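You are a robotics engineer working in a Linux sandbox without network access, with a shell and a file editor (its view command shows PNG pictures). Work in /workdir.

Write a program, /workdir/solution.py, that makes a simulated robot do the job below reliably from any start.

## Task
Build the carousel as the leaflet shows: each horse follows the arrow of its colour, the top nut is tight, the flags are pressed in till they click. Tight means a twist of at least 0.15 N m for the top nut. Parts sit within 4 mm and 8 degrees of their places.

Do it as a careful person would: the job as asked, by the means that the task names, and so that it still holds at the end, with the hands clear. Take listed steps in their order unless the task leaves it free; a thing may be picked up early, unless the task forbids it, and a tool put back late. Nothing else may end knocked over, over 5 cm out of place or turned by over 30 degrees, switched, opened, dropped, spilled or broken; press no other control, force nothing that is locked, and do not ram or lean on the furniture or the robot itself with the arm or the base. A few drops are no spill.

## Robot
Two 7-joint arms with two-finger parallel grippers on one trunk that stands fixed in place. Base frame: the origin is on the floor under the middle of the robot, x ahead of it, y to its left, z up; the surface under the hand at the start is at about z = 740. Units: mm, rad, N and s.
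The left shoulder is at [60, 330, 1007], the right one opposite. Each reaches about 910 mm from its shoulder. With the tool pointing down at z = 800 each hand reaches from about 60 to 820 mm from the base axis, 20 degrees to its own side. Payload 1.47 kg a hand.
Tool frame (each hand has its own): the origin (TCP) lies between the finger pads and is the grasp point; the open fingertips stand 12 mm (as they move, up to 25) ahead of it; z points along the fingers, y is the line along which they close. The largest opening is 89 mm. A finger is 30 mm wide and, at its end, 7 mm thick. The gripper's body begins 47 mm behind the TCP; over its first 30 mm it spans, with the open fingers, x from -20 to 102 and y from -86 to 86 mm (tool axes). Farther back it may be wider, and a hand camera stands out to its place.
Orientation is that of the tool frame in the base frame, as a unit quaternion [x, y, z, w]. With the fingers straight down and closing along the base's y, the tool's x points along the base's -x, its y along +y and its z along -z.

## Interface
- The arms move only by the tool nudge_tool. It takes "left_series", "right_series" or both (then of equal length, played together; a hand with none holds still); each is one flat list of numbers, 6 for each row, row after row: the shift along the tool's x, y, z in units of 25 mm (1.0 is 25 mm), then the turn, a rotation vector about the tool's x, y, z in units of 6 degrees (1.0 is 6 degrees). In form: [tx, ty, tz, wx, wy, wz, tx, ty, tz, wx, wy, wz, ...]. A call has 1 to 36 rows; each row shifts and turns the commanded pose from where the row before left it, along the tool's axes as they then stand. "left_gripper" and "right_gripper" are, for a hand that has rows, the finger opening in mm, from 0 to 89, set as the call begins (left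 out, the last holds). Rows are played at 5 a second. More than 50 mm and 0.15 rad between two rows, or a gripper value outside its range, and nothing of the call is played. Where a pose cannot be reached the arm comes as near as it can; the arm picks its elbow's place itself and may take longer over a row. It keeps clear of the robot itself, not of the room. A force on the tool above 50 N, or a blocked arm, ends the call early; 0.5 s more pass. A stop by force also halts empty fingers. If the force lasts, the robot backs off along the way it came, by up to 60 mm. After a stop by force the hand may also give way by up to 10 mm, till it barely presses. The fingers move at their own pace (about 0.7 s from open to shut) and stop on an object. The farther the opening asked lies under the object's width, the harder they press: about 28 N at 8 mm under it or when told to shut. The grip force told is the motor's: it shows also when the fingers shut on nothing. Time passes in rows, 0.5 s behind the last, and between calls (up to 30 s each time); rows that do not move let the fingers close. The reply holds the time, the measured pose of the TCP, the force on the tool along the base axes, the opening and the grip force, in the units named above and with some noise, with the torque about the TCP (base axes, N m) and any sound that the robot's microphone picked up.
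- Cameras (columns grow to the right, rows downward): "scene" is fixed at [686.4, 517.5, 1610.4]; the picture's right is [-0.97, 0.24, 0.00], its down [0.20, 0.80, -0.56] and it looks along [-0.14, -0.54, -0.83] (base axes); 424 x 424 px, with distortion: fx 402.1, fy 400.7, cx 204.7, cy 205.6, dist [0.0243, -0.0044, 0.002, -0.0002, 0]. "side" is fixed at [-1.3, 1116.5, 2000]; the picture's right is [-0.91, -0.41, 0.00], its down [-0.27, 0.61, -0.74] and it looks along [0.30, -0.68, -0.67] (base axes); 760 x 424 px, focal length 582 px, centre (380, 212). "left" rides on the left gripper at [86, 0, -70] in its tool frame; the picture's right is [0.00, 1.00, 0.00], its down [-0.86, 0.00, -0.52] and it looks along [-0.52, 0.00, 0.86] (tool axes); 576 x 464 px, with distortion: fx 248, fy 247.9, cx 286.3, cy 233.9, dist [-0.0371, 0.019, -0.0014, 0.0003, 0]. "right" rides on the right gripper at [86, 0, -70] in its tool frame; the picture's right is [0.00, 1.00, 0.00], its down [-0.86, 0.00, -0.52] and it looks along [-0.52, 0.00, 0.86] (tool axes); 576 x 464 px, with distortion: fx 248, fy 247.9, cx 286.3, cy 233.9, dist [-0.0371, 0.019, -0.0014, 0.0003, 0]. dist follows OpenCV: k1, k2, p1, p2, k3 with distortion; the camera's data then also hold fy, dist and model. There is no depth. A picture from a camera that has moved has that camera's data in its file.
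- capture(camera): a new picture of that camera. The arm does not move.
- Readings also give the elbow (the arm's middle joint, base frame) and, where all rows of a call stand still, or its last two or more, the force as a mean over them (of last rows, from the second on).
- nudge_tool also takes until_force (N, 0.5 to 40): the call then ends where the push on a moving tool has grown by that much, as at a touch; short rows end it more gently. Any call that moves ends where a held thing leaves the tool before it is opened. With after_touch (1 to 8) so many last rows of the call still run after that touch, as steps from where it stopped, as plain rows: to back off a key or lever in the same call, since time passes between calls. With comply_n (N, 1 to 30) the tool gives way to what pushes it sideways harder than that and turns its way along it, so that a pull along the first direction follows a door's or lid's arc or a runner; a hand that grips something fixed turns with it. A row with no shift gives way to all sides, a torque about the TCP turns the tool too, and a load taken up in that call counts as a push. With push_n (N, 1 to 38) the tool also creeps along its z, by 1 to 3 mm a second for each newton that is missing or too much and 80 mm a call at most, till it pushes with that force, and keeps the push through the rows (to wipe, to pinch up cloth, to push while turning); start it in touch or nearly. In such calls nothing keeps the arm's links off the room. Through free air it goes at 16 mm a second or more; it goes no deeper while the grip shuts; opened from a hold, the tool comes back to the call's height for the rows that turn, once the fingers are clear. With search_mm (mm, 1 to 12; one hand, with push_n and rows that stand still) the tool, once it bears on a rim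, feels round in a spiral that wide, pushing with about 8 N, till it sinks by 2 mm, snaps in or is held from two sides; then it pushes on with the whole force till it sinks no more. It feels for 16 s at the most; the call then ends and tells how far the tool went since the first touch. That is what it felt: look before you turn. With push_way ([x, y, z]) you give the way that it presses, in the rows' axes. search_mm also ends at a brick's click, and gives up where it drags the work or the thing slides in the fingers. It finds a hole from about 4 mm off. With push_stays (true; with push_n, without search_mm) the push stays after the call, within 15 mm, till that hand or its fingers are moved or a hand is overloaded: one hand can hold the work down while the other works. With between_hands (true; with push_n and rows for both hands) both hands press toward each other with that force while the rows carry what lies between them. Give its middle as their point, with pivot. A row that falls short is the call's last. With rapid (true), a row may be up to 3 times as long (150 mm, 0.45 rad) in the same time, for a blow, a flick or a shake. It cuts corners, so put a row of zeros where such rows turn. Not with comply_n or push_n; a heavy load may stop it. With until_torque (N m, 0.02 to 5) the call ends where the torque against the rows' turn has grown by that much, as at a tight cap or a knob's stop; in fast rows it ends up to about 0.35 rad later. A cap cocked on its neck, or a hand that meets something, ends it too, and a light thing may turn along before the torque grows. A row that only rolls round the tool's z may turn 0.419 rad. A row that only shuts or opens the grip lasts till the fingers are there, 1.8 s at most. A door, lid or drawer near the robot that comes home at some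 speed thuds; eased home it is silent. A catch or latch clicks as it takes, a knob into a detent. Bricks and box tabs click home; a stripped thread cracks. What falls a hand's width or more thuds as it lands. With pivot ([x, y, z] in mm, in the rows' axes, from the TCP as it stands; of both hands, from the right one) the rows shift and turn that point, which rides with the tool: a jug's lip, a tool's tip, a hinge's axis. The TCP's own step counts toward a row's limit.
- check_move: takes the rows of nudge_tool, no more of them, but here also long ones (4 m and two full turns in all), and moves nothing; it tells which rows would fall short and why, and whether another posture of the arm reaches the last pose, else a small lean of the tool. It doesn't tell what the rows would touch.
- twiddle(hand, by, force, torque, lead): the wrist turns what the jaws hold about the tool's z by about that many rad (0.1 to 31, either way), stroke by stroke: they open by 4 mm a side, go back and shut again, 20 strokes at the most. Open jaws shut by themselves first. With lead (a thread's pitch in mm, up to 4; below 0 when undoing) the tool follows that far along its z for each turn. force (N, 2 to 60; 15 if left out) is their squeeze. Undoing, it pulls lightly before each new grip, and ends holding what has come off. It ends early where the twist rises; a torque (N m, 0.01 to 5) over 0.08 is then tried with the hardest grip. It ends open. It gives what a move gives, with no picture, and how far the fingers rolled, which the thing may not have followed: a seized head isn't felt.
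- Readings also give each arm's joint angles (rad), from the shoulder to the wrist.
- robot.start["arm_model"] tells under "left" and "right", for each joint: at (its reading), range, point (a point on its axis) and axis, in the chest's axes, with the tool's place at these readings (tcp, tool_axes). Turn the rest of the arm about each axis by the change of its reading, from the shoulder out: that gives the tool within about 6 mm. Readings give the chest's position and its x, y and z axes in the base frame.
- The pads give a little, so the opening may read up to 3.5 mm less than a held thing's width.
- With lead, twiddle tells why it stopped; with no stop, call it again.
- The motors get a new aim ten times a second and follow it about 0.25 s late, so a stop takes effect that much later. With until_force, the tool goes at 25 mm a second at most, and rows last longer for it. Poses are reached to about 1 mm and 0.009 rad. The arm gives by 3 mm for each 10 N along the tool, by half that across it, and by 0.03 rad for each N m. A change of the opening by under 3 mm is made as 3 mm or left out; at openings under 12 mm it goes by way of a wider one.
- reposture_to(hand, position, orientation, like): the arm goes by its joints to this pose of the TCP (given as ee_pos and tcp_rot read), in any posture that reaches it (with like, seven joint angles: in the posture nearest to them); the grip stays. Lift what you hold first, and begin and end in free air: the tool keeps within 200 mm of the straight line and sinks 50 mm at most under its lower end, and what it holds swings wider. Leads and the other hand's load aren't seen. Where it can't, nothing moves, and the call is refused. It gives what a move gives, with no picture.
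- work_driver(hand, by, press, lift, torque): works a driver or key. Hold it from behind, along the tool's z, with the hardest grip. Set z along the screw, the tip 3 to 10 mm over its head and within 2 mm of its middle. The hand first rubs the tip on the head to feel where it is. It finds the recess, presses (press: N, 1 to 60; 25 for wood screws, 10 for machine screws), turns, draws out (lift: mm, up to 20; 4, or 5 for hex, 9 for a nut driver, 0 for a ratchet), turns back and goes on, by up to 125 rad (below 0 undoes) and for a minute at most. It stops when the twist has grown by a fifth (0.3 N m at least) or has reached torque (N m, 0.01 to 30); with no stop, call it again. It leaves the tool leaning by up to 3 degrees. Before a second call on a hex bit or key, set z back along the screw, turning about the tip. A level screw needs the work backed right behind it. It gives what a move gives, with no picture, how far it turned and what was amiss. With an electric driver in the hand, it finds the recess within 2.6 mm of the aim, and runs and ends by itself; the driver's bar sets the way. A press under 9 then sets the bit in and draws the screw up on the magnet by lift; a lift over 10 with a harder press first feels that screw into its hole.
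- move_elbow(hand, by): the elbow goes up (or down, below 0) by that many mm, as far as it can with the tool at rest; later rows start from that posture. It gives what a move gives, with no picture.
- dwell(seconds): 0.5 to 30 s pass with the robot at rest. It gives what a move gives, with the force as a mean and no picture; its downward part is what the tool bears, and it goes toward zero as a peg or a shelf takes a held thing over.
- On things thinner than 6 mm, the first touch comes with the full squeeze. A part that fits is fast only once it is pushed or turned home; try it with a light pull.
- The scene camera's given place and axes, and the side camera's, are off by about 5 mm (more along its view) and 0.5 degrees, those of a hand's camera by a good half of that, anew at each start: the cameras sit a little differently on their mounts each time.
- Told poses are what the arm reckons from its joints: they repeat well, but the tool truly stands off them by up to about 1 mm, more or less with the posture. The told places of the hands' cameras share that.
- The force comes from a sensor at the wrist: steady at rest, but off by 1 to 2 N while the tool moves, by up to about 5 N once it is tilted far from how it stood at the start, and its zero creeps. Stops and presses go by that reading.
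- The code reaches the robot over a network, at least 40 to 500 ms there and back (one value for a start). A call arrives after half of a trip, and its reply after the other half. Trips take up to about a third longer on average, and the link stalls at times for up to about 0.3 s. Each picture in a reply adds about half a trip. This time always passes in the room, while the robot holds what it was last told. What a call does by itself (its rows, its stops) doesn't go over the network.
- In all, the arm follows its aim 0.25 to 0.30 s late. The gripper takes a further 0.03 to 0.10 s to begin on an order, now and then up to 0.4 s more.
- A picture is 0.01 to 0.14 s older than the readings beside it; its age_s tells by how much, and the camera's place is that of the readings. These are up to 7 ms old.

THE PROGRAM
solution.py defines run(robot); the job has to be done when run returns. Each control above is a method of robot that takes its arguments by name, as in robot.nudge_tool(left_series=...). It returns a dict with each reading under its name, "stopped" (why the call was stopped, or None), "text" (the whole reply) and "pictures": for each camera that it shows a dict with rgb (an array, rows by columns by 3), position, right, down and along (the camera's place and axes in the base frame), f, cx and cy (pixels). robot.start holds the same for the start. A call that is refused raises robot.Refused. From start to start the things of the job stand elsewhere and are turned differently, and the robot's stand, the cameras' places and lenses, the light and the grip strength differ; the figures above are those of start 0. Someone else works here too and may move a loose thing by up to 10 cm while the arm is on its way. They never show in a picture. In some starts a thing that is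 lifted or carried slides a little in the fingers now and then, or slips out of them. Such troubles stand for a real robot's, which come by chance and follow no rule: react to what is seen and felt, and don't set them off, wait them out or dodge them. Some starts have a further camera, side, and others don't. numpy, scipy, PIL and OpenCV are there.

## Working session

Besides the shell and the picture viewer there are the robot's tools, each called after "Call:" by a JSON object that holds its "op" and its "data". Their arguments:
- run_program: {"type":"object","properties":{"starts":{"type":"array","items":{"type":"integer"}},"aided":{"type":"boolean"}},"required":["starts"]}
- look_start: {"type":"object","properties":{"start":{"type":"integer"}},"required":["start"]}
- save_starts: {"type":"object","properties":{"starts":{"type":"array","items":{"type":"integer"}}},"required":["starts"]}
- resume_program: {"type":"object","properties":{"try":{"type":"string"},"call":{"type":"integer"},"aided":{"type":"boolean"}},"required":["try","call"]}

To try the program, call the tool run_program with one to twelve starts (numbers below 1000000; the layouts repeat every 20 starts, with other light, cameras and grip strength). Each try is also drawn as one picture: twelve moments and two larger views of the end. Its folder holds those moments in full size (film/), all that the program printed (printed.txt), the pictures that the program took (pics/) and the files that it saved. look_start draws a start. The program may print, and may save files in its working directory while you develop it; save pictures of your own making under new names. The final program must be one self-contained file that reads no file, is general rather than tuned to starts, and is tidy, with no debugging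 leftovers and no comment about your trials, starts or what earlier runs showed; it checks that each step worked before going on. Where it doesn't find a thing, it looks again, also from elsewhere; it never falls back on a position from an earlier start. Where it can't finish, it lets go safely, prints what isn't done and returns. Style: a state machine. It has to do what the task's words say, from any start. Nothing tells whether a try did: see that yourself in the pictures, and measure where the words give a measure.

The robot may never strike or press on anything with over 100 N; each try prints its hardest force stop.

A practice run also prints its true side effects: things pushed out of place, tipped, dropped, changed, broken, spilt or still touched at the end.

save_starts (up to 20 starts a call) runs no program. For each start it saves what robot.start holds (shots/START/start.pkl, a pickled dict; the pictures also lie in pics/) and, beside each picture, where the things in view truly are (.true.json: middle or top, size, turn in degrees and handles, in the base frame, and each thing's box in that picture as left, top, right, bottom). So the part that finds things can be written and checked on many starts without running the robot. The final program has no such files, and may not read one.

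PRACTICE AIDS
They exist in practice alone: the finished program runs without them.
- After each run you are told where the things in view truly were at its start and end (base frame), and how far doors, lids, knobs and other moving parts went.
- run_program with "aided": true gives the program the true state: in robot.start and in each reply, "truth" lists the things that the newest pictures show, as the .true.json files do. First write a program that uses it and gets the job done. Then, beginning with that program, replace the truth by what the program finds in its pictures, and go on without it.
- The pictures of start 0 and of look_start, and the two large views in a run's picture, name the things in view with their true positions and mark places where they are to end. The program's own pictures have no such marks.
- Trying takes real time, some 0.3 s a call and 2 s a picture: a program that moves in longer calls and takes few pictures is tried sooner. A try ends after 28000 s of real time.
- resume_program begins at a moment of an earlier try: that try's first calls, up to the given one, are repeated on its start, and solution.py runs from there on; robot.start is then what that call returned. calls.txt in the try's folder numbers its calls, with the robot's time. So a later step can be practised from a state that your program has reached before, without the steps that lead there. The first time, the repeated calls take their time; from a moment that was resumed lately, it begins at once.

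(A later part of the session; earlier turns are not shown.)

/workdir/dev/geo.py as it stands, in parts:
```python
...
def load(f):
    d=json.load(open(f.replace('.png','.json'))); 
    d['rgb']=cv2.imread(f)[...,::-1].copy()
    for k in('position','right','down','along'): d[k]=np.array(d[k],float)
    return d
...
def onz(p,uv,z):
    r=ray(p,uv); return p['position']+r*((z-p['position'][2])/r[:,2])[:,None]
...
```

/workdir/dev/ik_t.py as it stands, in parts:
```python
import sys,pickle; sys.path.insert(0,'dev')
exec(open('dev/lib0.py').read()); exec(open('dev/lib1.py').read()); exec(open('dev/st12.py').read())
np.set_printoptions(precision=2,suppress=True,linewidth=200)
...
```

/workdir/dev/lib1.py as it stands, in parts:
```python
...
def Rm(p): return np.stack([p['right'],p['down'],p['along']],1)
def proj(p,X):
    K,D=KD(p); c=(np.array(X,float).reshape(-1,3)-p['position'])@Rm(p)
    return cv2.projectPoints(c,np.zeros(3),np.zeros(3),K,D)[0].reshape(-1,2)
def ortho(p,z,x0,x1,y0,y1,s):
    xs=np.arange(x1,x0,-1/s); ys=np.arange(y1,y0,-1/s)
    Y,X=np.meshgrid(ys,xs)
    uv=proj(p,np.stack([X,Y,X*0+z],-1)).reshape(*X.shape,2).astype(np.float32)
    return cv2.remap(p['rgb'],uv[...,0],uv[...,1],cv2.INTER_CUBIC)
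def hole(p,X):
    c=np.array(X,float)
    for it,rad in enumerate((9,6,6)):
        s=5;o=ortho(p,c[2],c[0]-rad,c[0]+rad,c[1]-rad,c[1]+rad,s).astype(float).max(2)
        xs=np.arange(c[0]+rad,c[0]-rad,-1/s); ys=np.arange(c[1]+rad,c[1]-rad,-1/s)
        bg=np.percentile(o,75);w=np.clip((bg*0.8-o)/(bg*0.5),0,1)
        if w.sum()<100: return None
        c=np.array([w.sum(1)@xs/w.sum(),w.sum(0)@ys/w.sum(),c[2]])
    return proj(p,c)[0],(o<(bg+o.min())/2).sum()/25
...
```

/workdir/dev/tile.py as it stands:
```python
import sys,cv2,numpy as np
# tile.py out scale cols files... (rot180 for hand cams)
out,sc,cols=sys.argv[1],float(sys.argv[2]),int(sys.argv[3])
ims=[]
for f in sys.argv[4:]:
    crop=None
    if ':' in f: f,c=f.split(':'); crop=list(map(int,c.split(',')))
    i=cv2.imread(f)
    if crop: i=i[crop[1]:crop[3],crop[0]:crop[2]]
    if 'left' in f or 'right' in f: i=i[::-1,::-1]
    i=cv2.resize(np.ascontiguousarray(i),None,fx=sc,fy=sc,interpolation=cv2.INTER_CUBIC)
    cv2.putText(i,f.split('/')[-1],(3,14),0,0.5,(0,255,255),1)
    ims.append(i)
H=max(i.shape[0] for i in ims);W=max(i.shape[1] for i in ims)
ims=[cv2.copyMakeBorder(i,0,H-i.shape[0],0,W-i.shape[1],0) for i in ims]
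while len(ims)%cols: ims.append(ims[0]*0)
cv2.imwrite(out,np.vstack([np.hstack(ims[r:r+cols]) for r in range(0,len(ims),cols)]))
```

View /workdir/v/a.png

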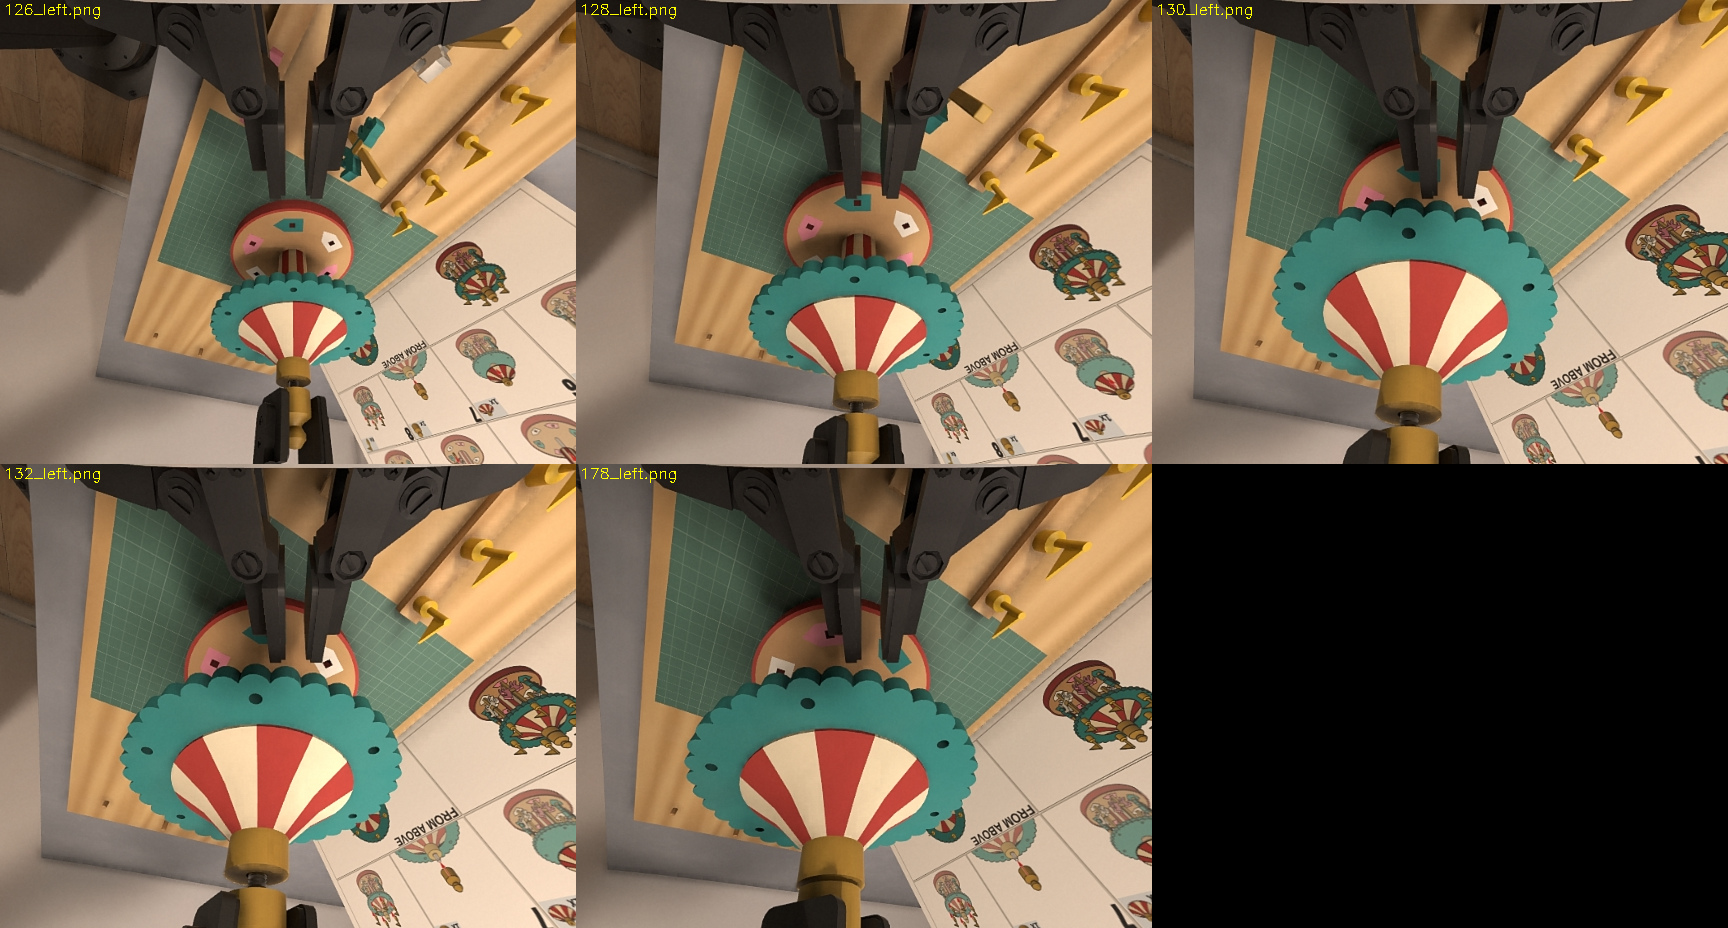

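View /workdir/runs/012_start12/film.png

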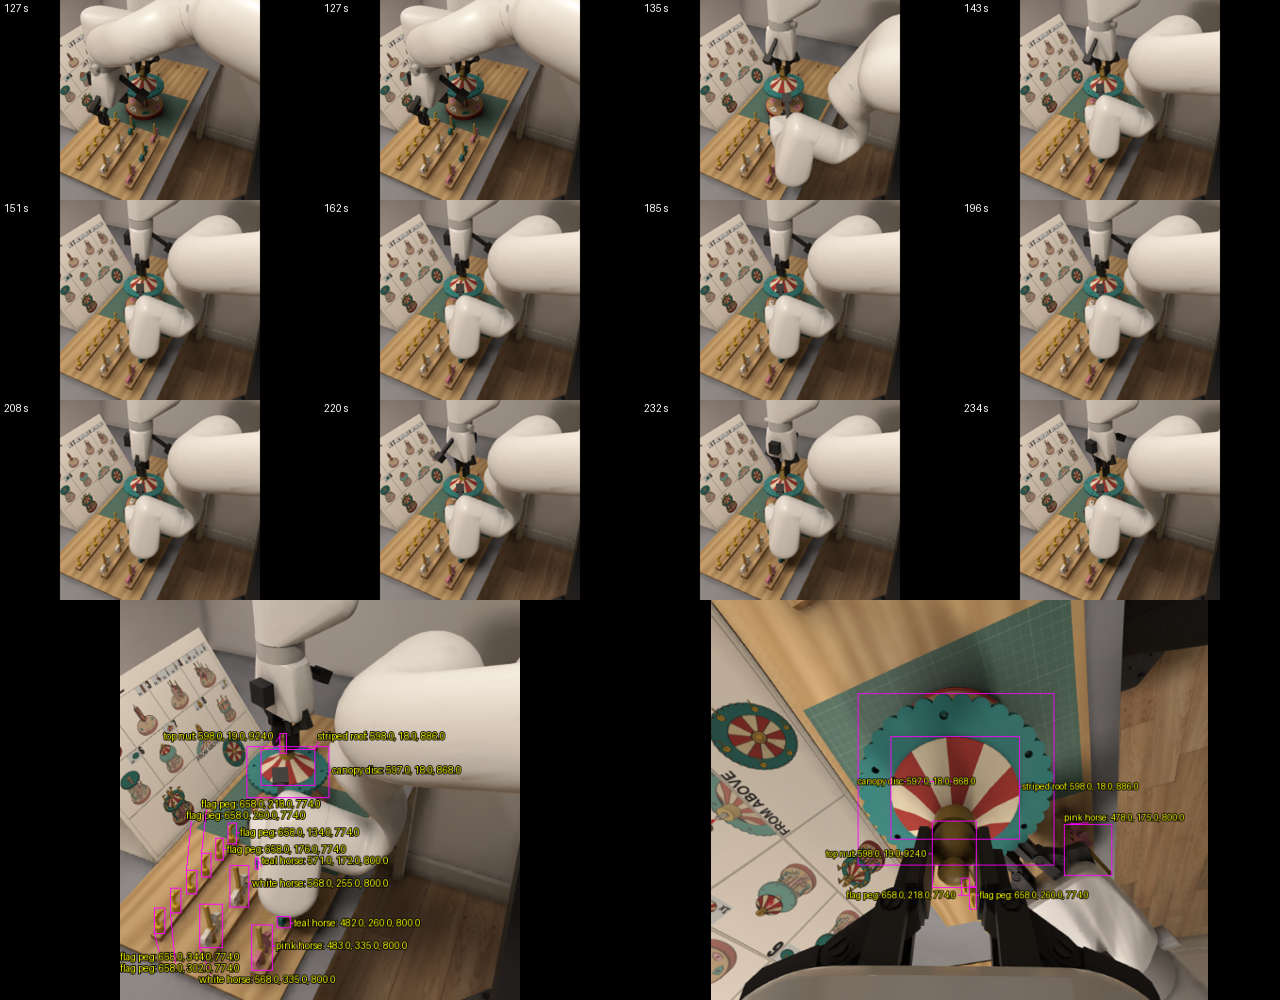

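```bash
cd /workdir; python3 dev/tile.py v/a.png 0.6 5 $(for i in $(seq 0 19); do echo shots/$i/pics/000_left.png; done); cat shots/3/pics/000_left.json; python3 - <<'E'
import pickle
d=pickle.load(open('shots/3/start.pkl','rb')); print(d.keys()); print(d['text'][:1500]); print(d['pictures']['left'].keys())
for i in range(20):
    d=pickle.load(open(f'shots/{i}/start.pkl','rb')); print(i,d['left_ee_pos'],d['right_ee_pos'],d['left_tcp_rot'],d['chest position'],d['chest axes'][0],list(d['pictures']))
E
```

```text
{"position": [246.9, 623.2, 1162.4], "right": [-0.0005, 1.0, 0.0025], "down": [0.8562, -0.0008, 0.5167], "along": [0.5167, 0.0025, -0.8562], "f": 248.0, "cx": 286.3, "cy": 233.9, "fy": 247.9, "dist": [-0.0371, 0.019, -0.0014, 0.0003, 0], "model": "radial", "age_s": 0.028}dict_keys(['stopped', 'text', 'time_s', 'left_ee_pos', 'left_tcp_rot', 'left_contact_force', 'left_moment', 'left_opening', 'left_grip_force', 'left_joint angles', 'left_elbow', 'right_ee_pos', 'right_tcp_rot', 'right_contact_force', 'right_moment', 'right_opening', 'right_grip_force', 'right_joint angles', 'right_elbow', 'chest position', 'chest axes', 'pictures', 'arm_model'])
time_s: 0.0
left_ee_pos: [333.9, 621.9, 1092.4]
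left_tcp_rot: [-0.001, 1.0, 0.001, 0.0]
left_contact_force: [0.0, 0.0, 0.0]
left_moment: [0.0, 0.0, 0.0]
left_opening: 88.8
left_grip_force: 0.1
left_joint angles: [-0.969, -0.265, 0.129, 1.953, 0.033, 1.449, 2.297]
left_elbow: [51.1, 304.0, 1303.0]
right_ee_pos: [424.5, -183.9, 1025.2]
right_tcp_rot: [-0.001, 1.0, 0.0, 0.0]
right_contact_force: [0.0, 0.0, 0.0]
right_moment: [0.0, 0.0, 0.0]
right_opening: 88.8
right_grip_force: 0.0
right_joint angles: [1.424, -0.485, -0.864, 2.155, -0.374, 1.333, -2.429]
right_elbow: [83.8, -441.1, 1282.0]
chest position: [-0.1, 0.1, 1006.9]
chest axes: [[1.0, 0.0004, 0.0], [-0.0004, 1.0, 0.0], [0.0, 0.0, 1.0]]
dict_keys(['position', 'right', 'down', 'along', 'f', 'cx', 'cy', 'fy', 'dist', 'model', 'age_s', 'rgb'])
0 [447.1, 254.5, 1008.8] [438.0, -148.9, 1018.7] [0.0, 1.0, 0.0, 0.001] [0.0, 0.0, 1007.0] [1.0, 0.0004, 0.0] ['scene', 'right', 'left', 'side']
1 [407.9, 218.1, 1082.1] [375.9, -110.2, 1086.1] [0.001, 1.0, 0.0, 0.0] [0.1, -0.0, 1007.1] [1.0, 0.0, 0.0] ['scene', 'right', 'left', 'side']
2 [334.9, 621.3, 1096.8] [443.6, -131.1, 1003.6] [0.0, 1.0, 0.0, 0.0] [0.0, 0.0, 1006.7] [1.0, 0.0, 0.0] ['scene', 'right', 'left', 'side']
3 [333.9, 621.9, 1092.4] [424.5, -183.9, 1025.2] [-0.001, 1.0, 0.001, 0.0] [-0.1, 0.1, 1006.9] [1.0, 0.0004, 0.0] ['scene', 'right', 'left', 'side']
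4 [334.7, 622.0, 1009.8] [378.2, -101.6, 1066.1] [0.0, 1.0, 0.001, 0.0] [0.1, -0.0, 1007.0] [1.0, 0.0, 0.0] ['scene', 'right', 'left', 'side']
5 [438.8, 227.1, 1030.9] [600.9, -270.7, 991.9] [0.0, 1.0, 0.0, -0.001] [0.1, -0.2, 1007.0] [1.0, 0.0004, 0.0] ['scene', 'right', 'left', 'side']
6 [431.8, 166.2, 1068.9] [427.0, -178.2, 1071.9] [0.0, 1.0, 0.0, 0.0] [-0.1, 0.0, 1007.1] [1.0, 0.0004, 0.0] ['scene', 'right', 'left', 'side']
7 [430.8, 168.9, 1046.7] [438.5, -149.1, 1055.8] [0.0, 1.0, 0.0, 0.0] [0.1, -0.1, 1007.0] [1.0, 0.0004, 0.0] ['scene', 'right', 'left', 'side']
8 [410.6, 214.0, 1063.5] [426.1, -182.8, 1045.9] [-0.001, 1.0, 0.0, 0.0] [-0.1, -0.1, 1007.0] [1.0, 0.0004, 0.0] ['scene', 'right', 'left', 'side']
9 [427.2, 178.7, 1059.0] [445.1, -127.3, 1021.8] [-0.001, 1.0, 0.0, 0.0] [0.1, 0.0, 1006.9] [1.0, 0.0004, 0.0] ['scene', 'right', 'left', 'side']
10 [335.0, 621.6, 1030.2] [430.3, -169.9, 1019.8] [0.0, 1.0, 0.0, 0.0] [0.1, -0.1, 1007.0] [1.0, 0.0004, 0.0] ['scene', 'right', 'left', 'side']
11 [334.6, 621.0, 1023.3] [367.9, -133.9, 1083.9] [-0.003, 1.0, -0.001, 0.003] [-0.0, -0.0, 1007.1] [1.0, 0.0004, 0.0] ['scene', 'right', 'left', 'side']
12 [405.9, 222.1, 1035.6] [434.2, -160.7, 1033.8] [0.0, 1.0, -0.001, 0.001] [-0.1, 0.0, 1006.9] [1.0, 0.0004, 0.0] ['scene', 'right', 'left', 'side']
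13 [499.6, 240.9, 1001.8] [380.4, -93.0, 1095.5] [0.0, 1.0, 0.0, 0.0] [-0.0, -0.0, 1006.9] [1.0, 0.0, 0.0] ['scene', 'right', 'left', 'side']
14 [428.0, 175.9, 1068.7] [435.2, -157.6, 994.2] [0.0, 1.0, 0.0, 0.0] [0.2, 0.1, 1006.8] [1.0, 0.0004, 0.0] ['scene', 'right', 'left', 'side']
15 [426.9, 178.3, 1059.6] [356.5, -160.1, 1087.2] [0.0, 1.0, 0.0, 0.0] [0.1, 0.0, 1007.1] [1.0, 0.0, 0.0] ['scene', 'right', 'left', 'side']
16 [454.5, 206.7, 1086.0] [433.3, -163.2, 996.4] [-0.001, 1.0, -0.001, 0.0] [-0.0, 0.1, 1006.8] [1.0, 0.0004, 0.0] ['scene', 'right', 'left', 'side']
17 [334.6, 621.3, 1099.5] [440.0, -143.4, 1043.0] [-0.001, 1.0, 0.0, 0.0] [-0.1, 0.0, 1007.1] [1.0, 0.0004, 0.0] ['scene', 'right', 'left', 'side']
18 [417.4, 200.3, 1048.5] [442.9, -135.7, 1061.5] [0.0, 1.0, 0.001, 0.0] [-0.1, -0.1, 1007.0] [1.0, 0.0, 0.0] ['scene', 'right', 'left', 'side']
19 [401.5, 229.8, 1063.8] [443.7, -131.4, 1060.2] [0.0, 1.0, 0.0, 0.0] [0.1, -0.1, 1007.0] [1.0, 0.0, 0.0] ['scene', 'right', 'left', 'side']
```

View /workdir/v/a.png

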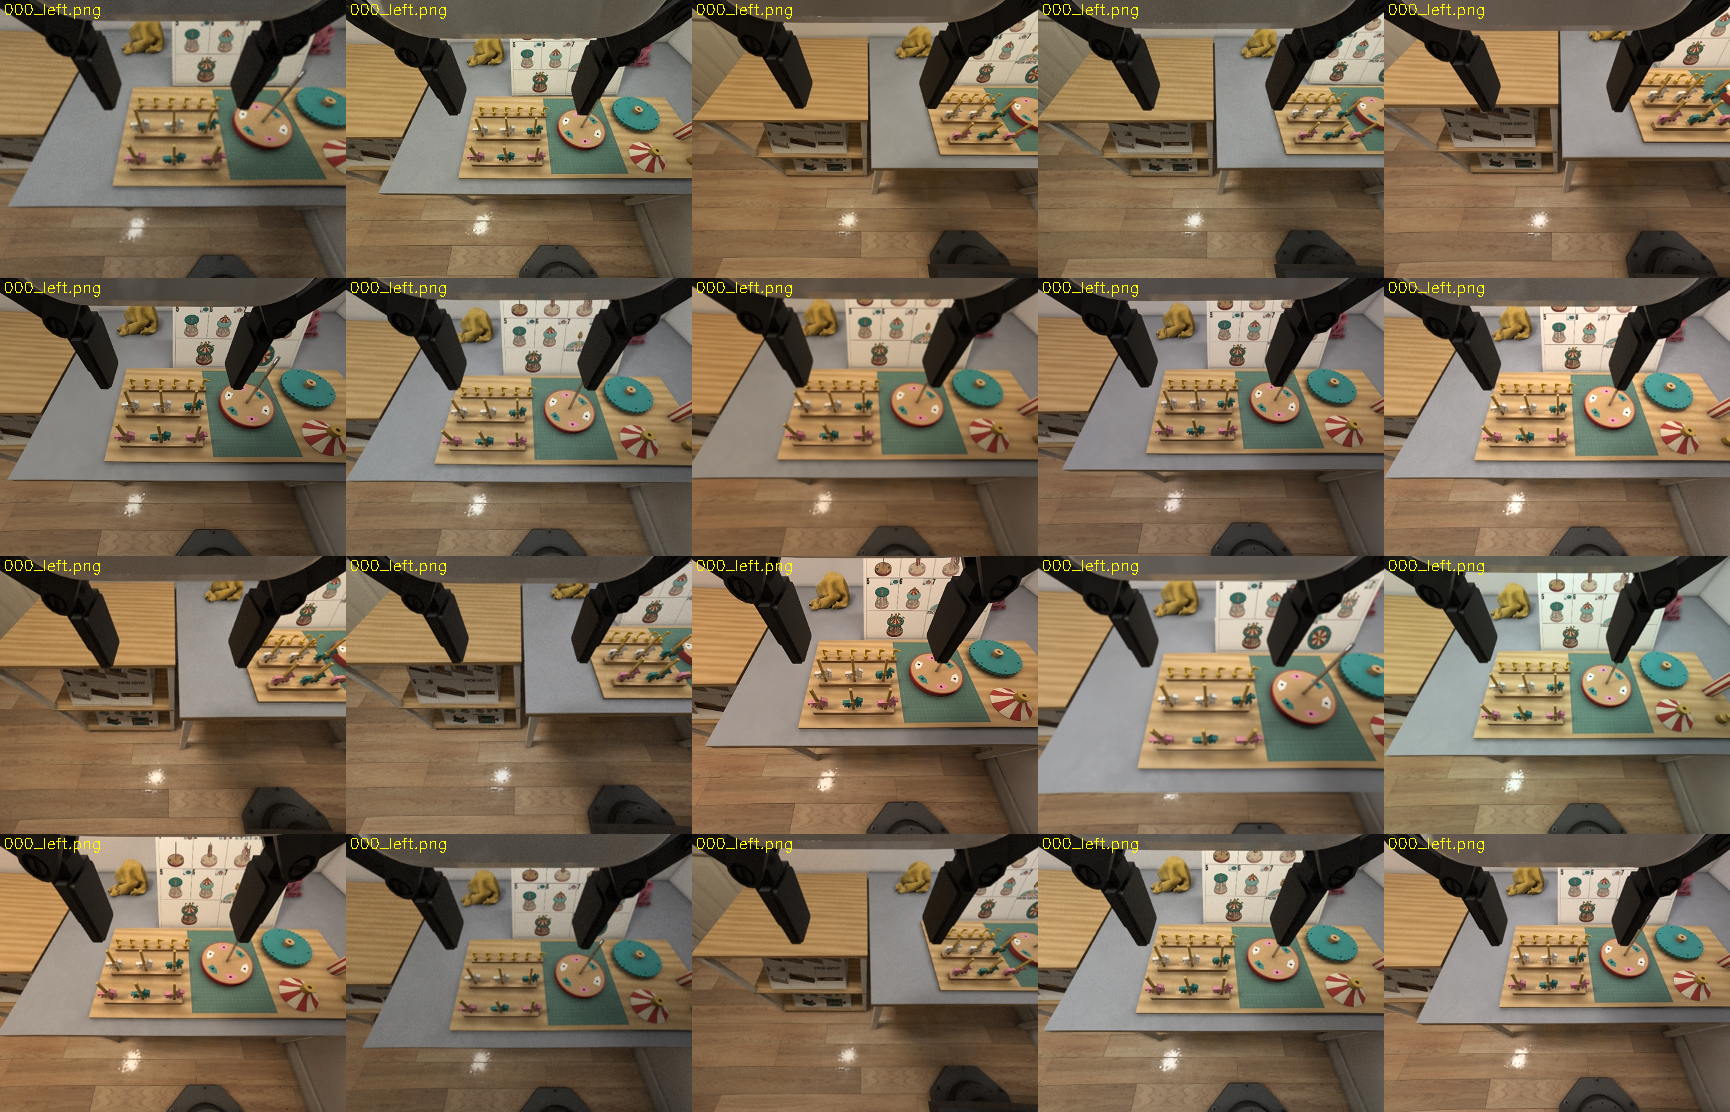

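```bash
cd /workdir; P=runs/006_start12/pics; python3 dev/tile.py v/a.png 1 3 $P/066_left.png $P/068_left.png $P/076_left.png $P/078_left.png $P/084_left.png $P/059_right.png; ls runs/007_start12/pics | grep png | tr '\n' ' '; python3 dev/tile.py v/b.png 0.75 4 $(ls runs/007_start12/pics/*_right.png | tail -16)
```

```text
049_right.png 063_right.png 065_right.png 071_right.png 074_right.png 077_right.png 082_right.png 084_right.png 092_right.png 095_right.png 098_right.png 105_right.png 107_right.png 115_right.png 118_right.png 119_scene.png 
```

View /workdir/v/a.png

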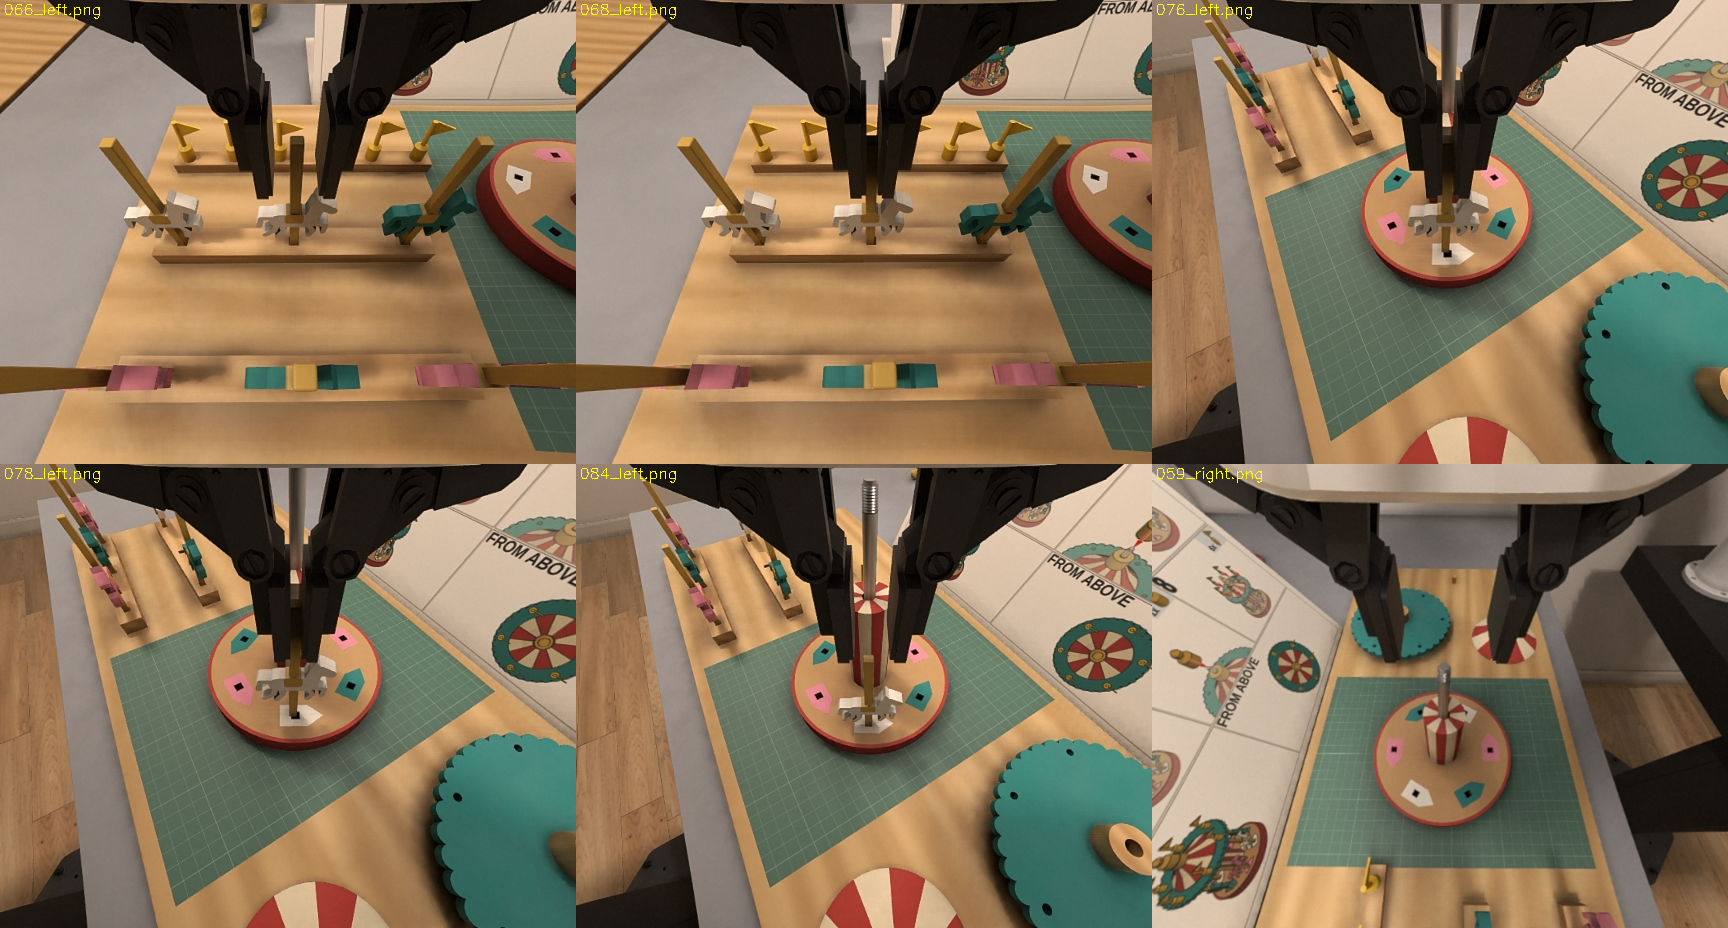

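View /workdir/v/b.png

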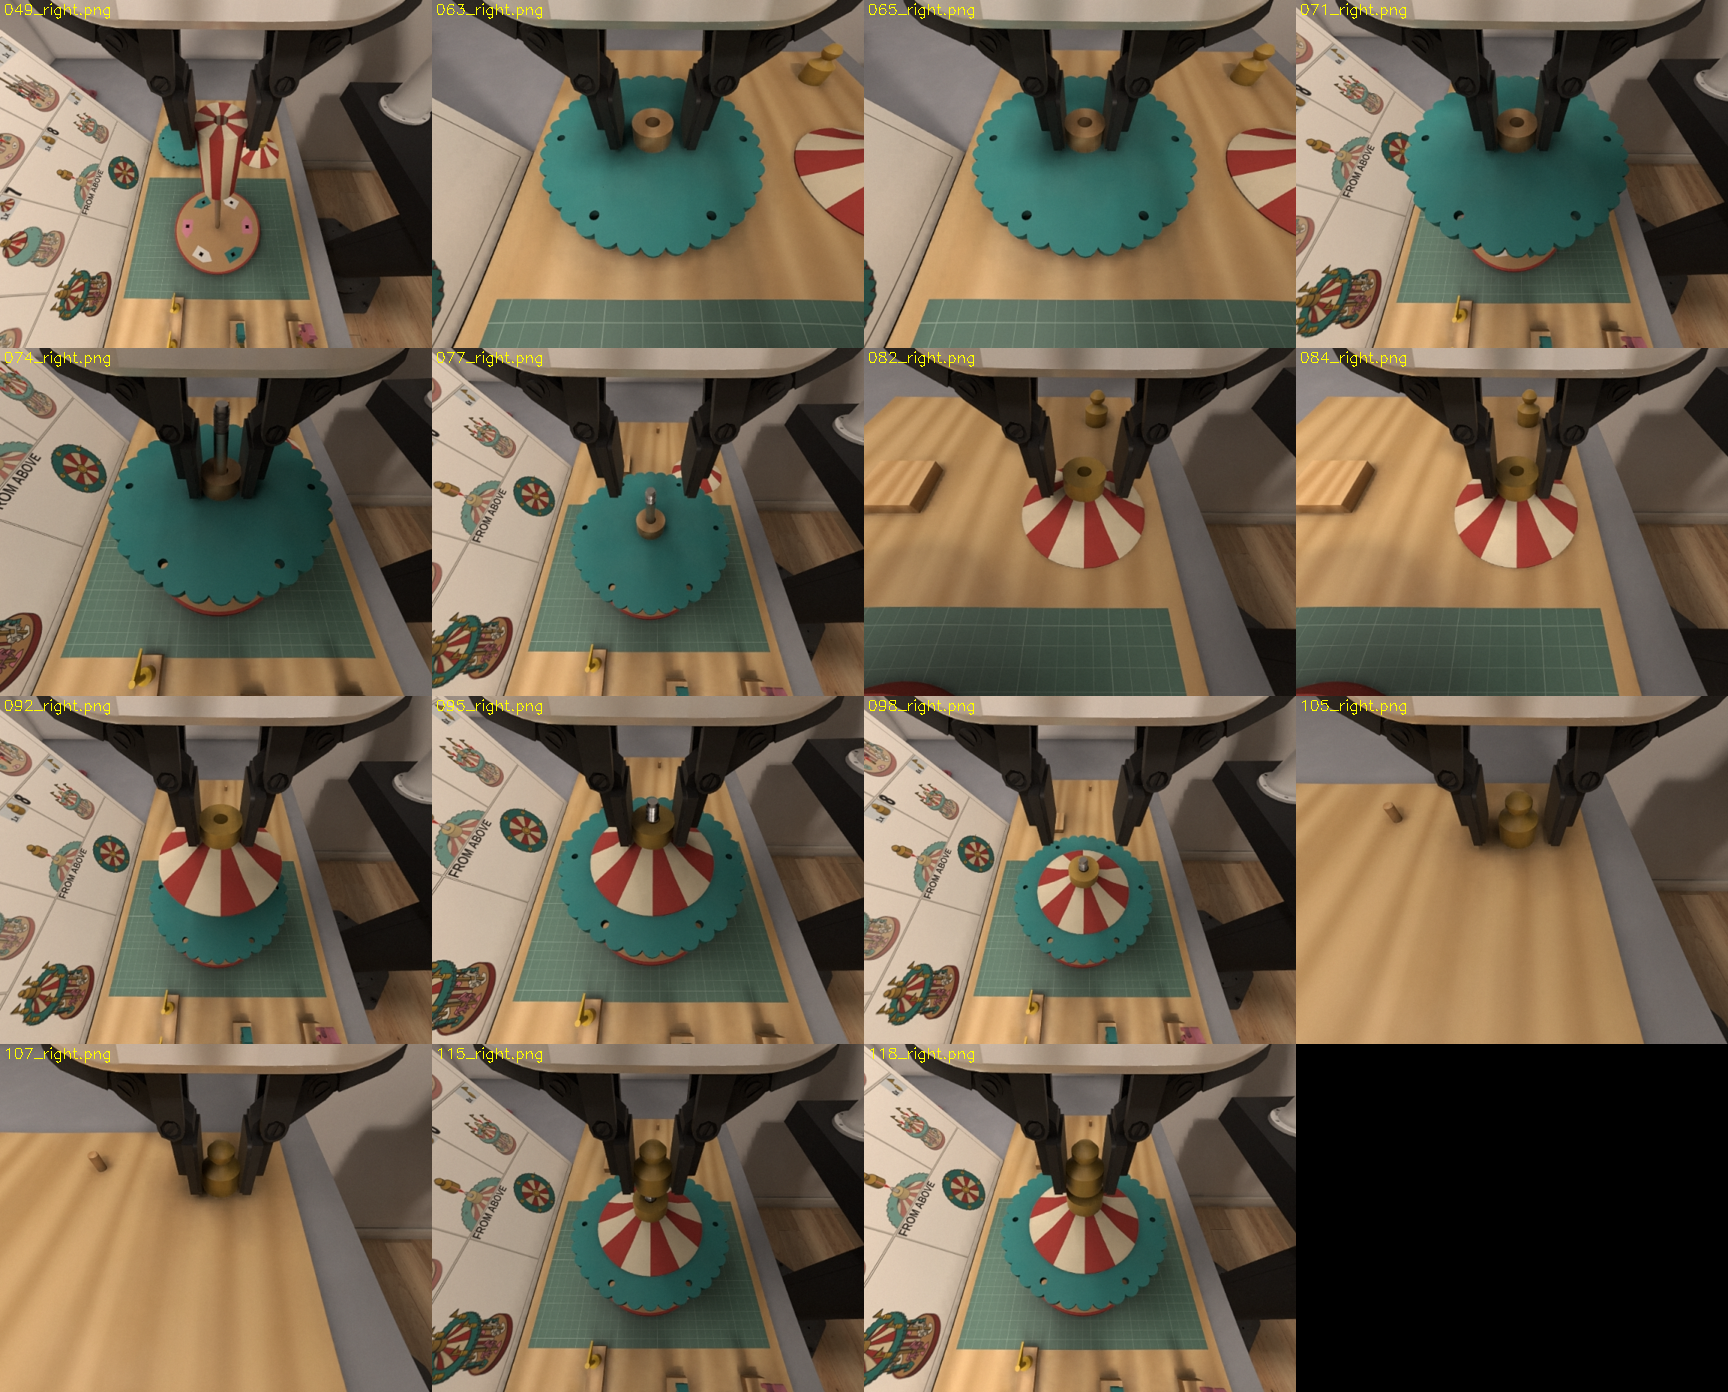

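```bash
cd /workdir; cat > dev/col1.py <<'E'
import sys; sys.path.insert(0,'dev')
from geo import *
np.set_printoptions(precision=2,suppress=True,linewidth=200)
import glob
# cluster colours of the board area in each start's hand pictures
rows=[]
import matplotlib; matplotlib.use('Agg'); import matplotlib.pyplot as plt
fig,ax=plt.subplots(3,4,figsize=(18,13))
fs=[f'shots/{i}/pics/000_left.png' for i in (0,1,7,12,13,14,15,16)]+['runs/006_start12/pics/066_left.png','runs/007_start12/pics/115_right.png','runs/002_start0/pics/018_left.png','runs/002_start0/pics/024_right.png']
for a,f in zip(ax.flat,fs):
    p=load(f); im=cv2.GaussianBlur(p['rgb'].astype(np.float32),(0,0),0.8)
    vv,uu=np.mgrid[:464,:576]; X=onz(p,np.stack([uu,vv],-1).reshape(-1,2),749)
    m=(X[:,0]>430)&(X[:,0]<740)&(X[:,1]>-345)&(X[:,1]<385); c=im.reshape(-1,3)[m]; c=c[c.max(1)>55]
    l=np.log(c+4); a.scatter(l[:,0]-l[:,1],l[:,2]-l[:,1],c=c/255,s=2); a.set_title(f); a.set_xlim(-1.3,1.5); a.set_ylim(-1.3,.4); a.grid()
plt.tight_layout(); plt.savefig('v/a.png',dpi=90)
E
python3 dev/col1.py
```

```text
Traceback (most recent call last):
  File "/workdir/dev/col1.py", line 7, in <module>
    import matplotlib; matplotlib.use('Agg'); import matplotlib.pyplot as plt
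    ^^^^^^^^^^^^^^^^^
ModuleNotFoundError: No module named 'matplotlib'
```

View /workdir/v/a.png

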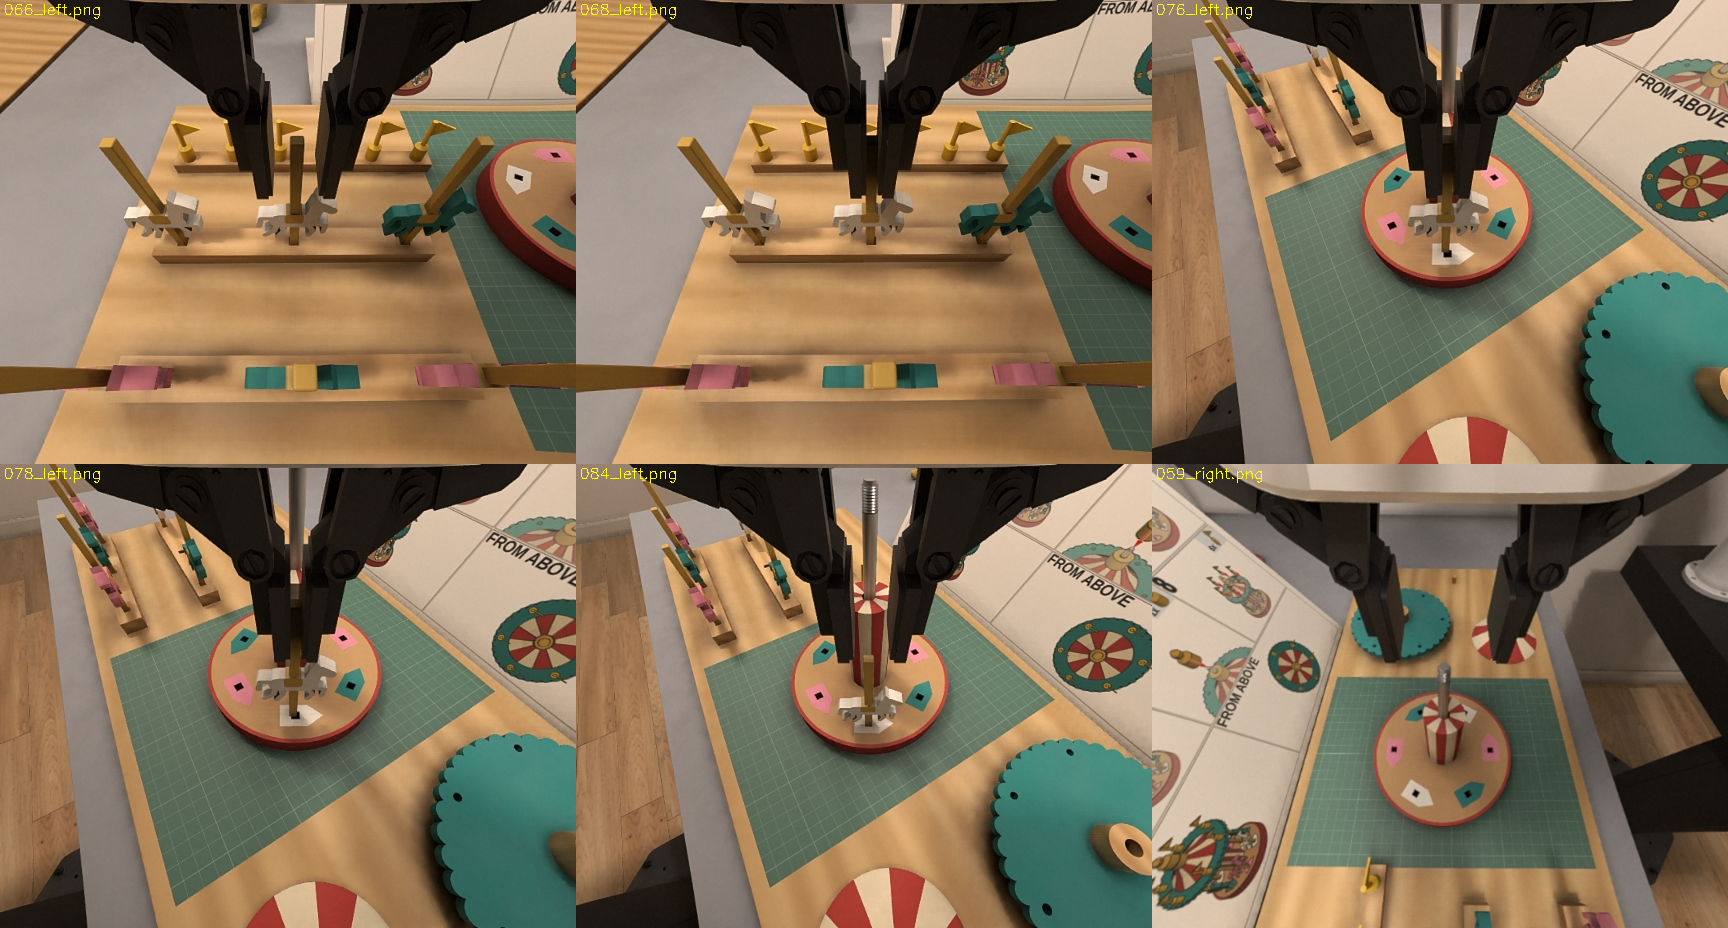

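```bash
cd /workdir; cat > dev/col1.py <<'E'
import sys; sys.path.insert(0,'dev')
from geo import *
fs=[f'shots/{i}/pics/000_left.png' for i in (0,1,7,12,13,14,15,16)]+['runs/006_start12/pics/066_left.png','runs/007_start12/pics/115_right.png','runs/002_start0/pics/018_left.png','runs/002_start0/pics/024_right.png']
T=[]
for f in fs:
    p=load(f); im=cv2.GaussianBlur(p['rgb'].astype(np.float32),(0,0),0.8)
    vv,uu=np.mgrid[:464,:576]; X=onz(p,np.stack([uu,vv],-1).reshape(-1,2),749)
    m=(X[:,0]>430)&(X[:,0]<740)&(X[:,1]>-345)&(X[:,1]<385); c=im.reshape(-1,3)[m]; c=c[c.max(1)>55]
    l=np.log(c+4); u=l[:,0]-l[:,1]; v=l[:,2]-l[:,1]
    t=np.zeros((340,560,3),np.uint8)
    for a in np.arange(-1,1.6,.5): cv2.line(t,(int((a+1.3)*200),0),(int((a+1.3)*200),340),(70,70,70) if a else (140,140,140))
    for a in np.arange(-1,.6,.5): cv2.line(t,(0,int((.4-a)*200)),(560,int((.4-a)*200)),(70,70,70) if a else (140,140,140))
    t[np.clip((.4-v)*200,0,339).astype(int),np.clip((u+1.3)*200,0,559).astype(int)]=np.clip(c*1.3,0,255)
    cv2.putText(t,f[-32:],(3,14),0,0.5,(255,255,0),1); T.append(t[...,::-1])
cv2.imwrite('v/a.png',np.vstack([np.hstack(T[i:i+3]) for i in range(0,12,3)]))
E
python3 dev/col1.py
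```

```text
(no output)
```

View /workdir/v/a.png

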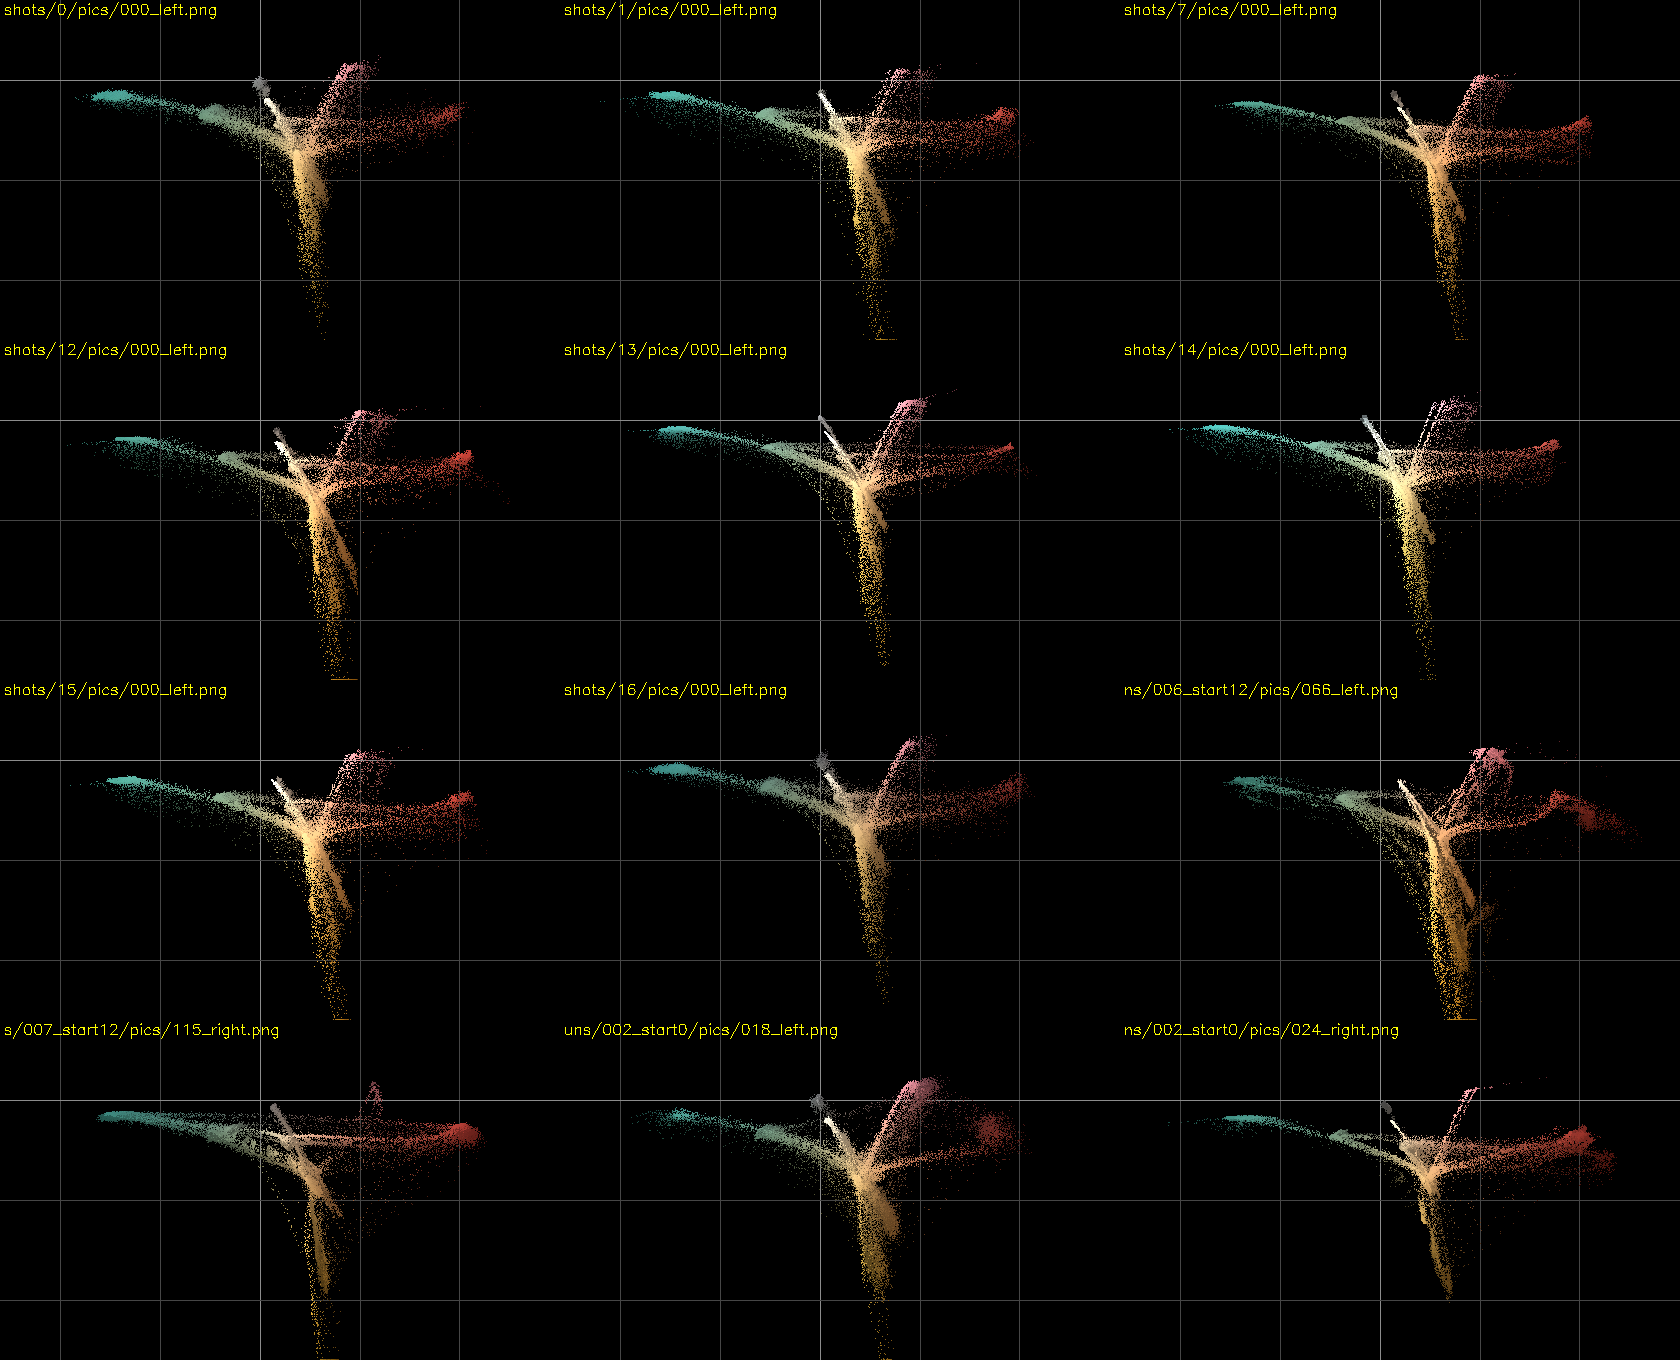

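```bash
cd /workdir; cat > dev/m2.py <<'E'
import sys; sys.path.insert(0,'dev')
from geo import *
exec(open('dev/lib1.py').read().split('def hole')[0].split('def ortho')[0]); 
def corr(p,d):
    q=dict(p);R=Rm(p);q['position']=p['position']+R@d[:3];R=R@Rot.from_rotvec(d[3:6]).as_matrix()
    q['right'],q['down'],q['along']=R.T;return q
CL=np.array([2.2165,-0.7124,6.2003,0.0001,0.0023,0.0035]);CR=np.array([1.8732,-0.5747,-2.408,-0.0002,0.0014,-0.0057])
def plane(p,o,a,b,ra,rb,s):
    A,B=np.meshgrid(np.arange(ra[0],ra[1],1/s),np.arange(rb[1],rb[0],-1/s))
    uv=proj(p,np.array(o)+A[...,None]*a+B[...,None]*b).reshape(*A.shape,2).astype(np.float32)
    im=cv2.remap(p['rgb'],uv[...,0],uv[...,1],cv2.INTER_CUBIC); im=np.clip(im*1.3,0,255).astype(np.uint8)
    for t in range(int(np.ceil(ra[0]/10))*10,ra[1],10): im[::4,int((t-ra[0])*s)]=(0,0,255); cv2.putText(im,str(t),(int((t-ra[0])*s),12),0,.4,(255,255,255))
    for t in range(int(np.ceil(rb[0]/10))*10,rb[1],10):
        if t>rb[0]: im[int((rb[1]-t)*s),::4]=(0,0,255); cv2.putText(im,str(t),(0,int((rb[1]-t)*s)),0,.4,(255,255,255))
    return im[...,::-1]
if __name__=='__main__':
  Y=np.array([0,-1.,0]);Z=np.array([0,0,1.]);X=np.array([1.,0,0])
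  T=[plane(load('runs/002_start0/pics/018_left.png'),(479,255,0),Y,Z,(-30,30),(745,860),7),
   plane(corr(load('runs/006_start12/pics/066_left.png'),CL),(563,255.3,0),Y,Z,(-30,30),(745,860),7),
   plane(corr(load('runs/006_start12/pics/066_left.png'),CL),(657,175.3,0),Y,Z,(-30,30),(745,860),7),
   plane(corr(load('runs/007_start12/pics/084_right.png'),CR),(487.6,-291.3,0),-X,Z,(-30,30),(745,860),7)]
  cv2.imwrite('v/a.png',np.hstack(T))
E
python3 dev/m2.py
```

```text
(no output)
```

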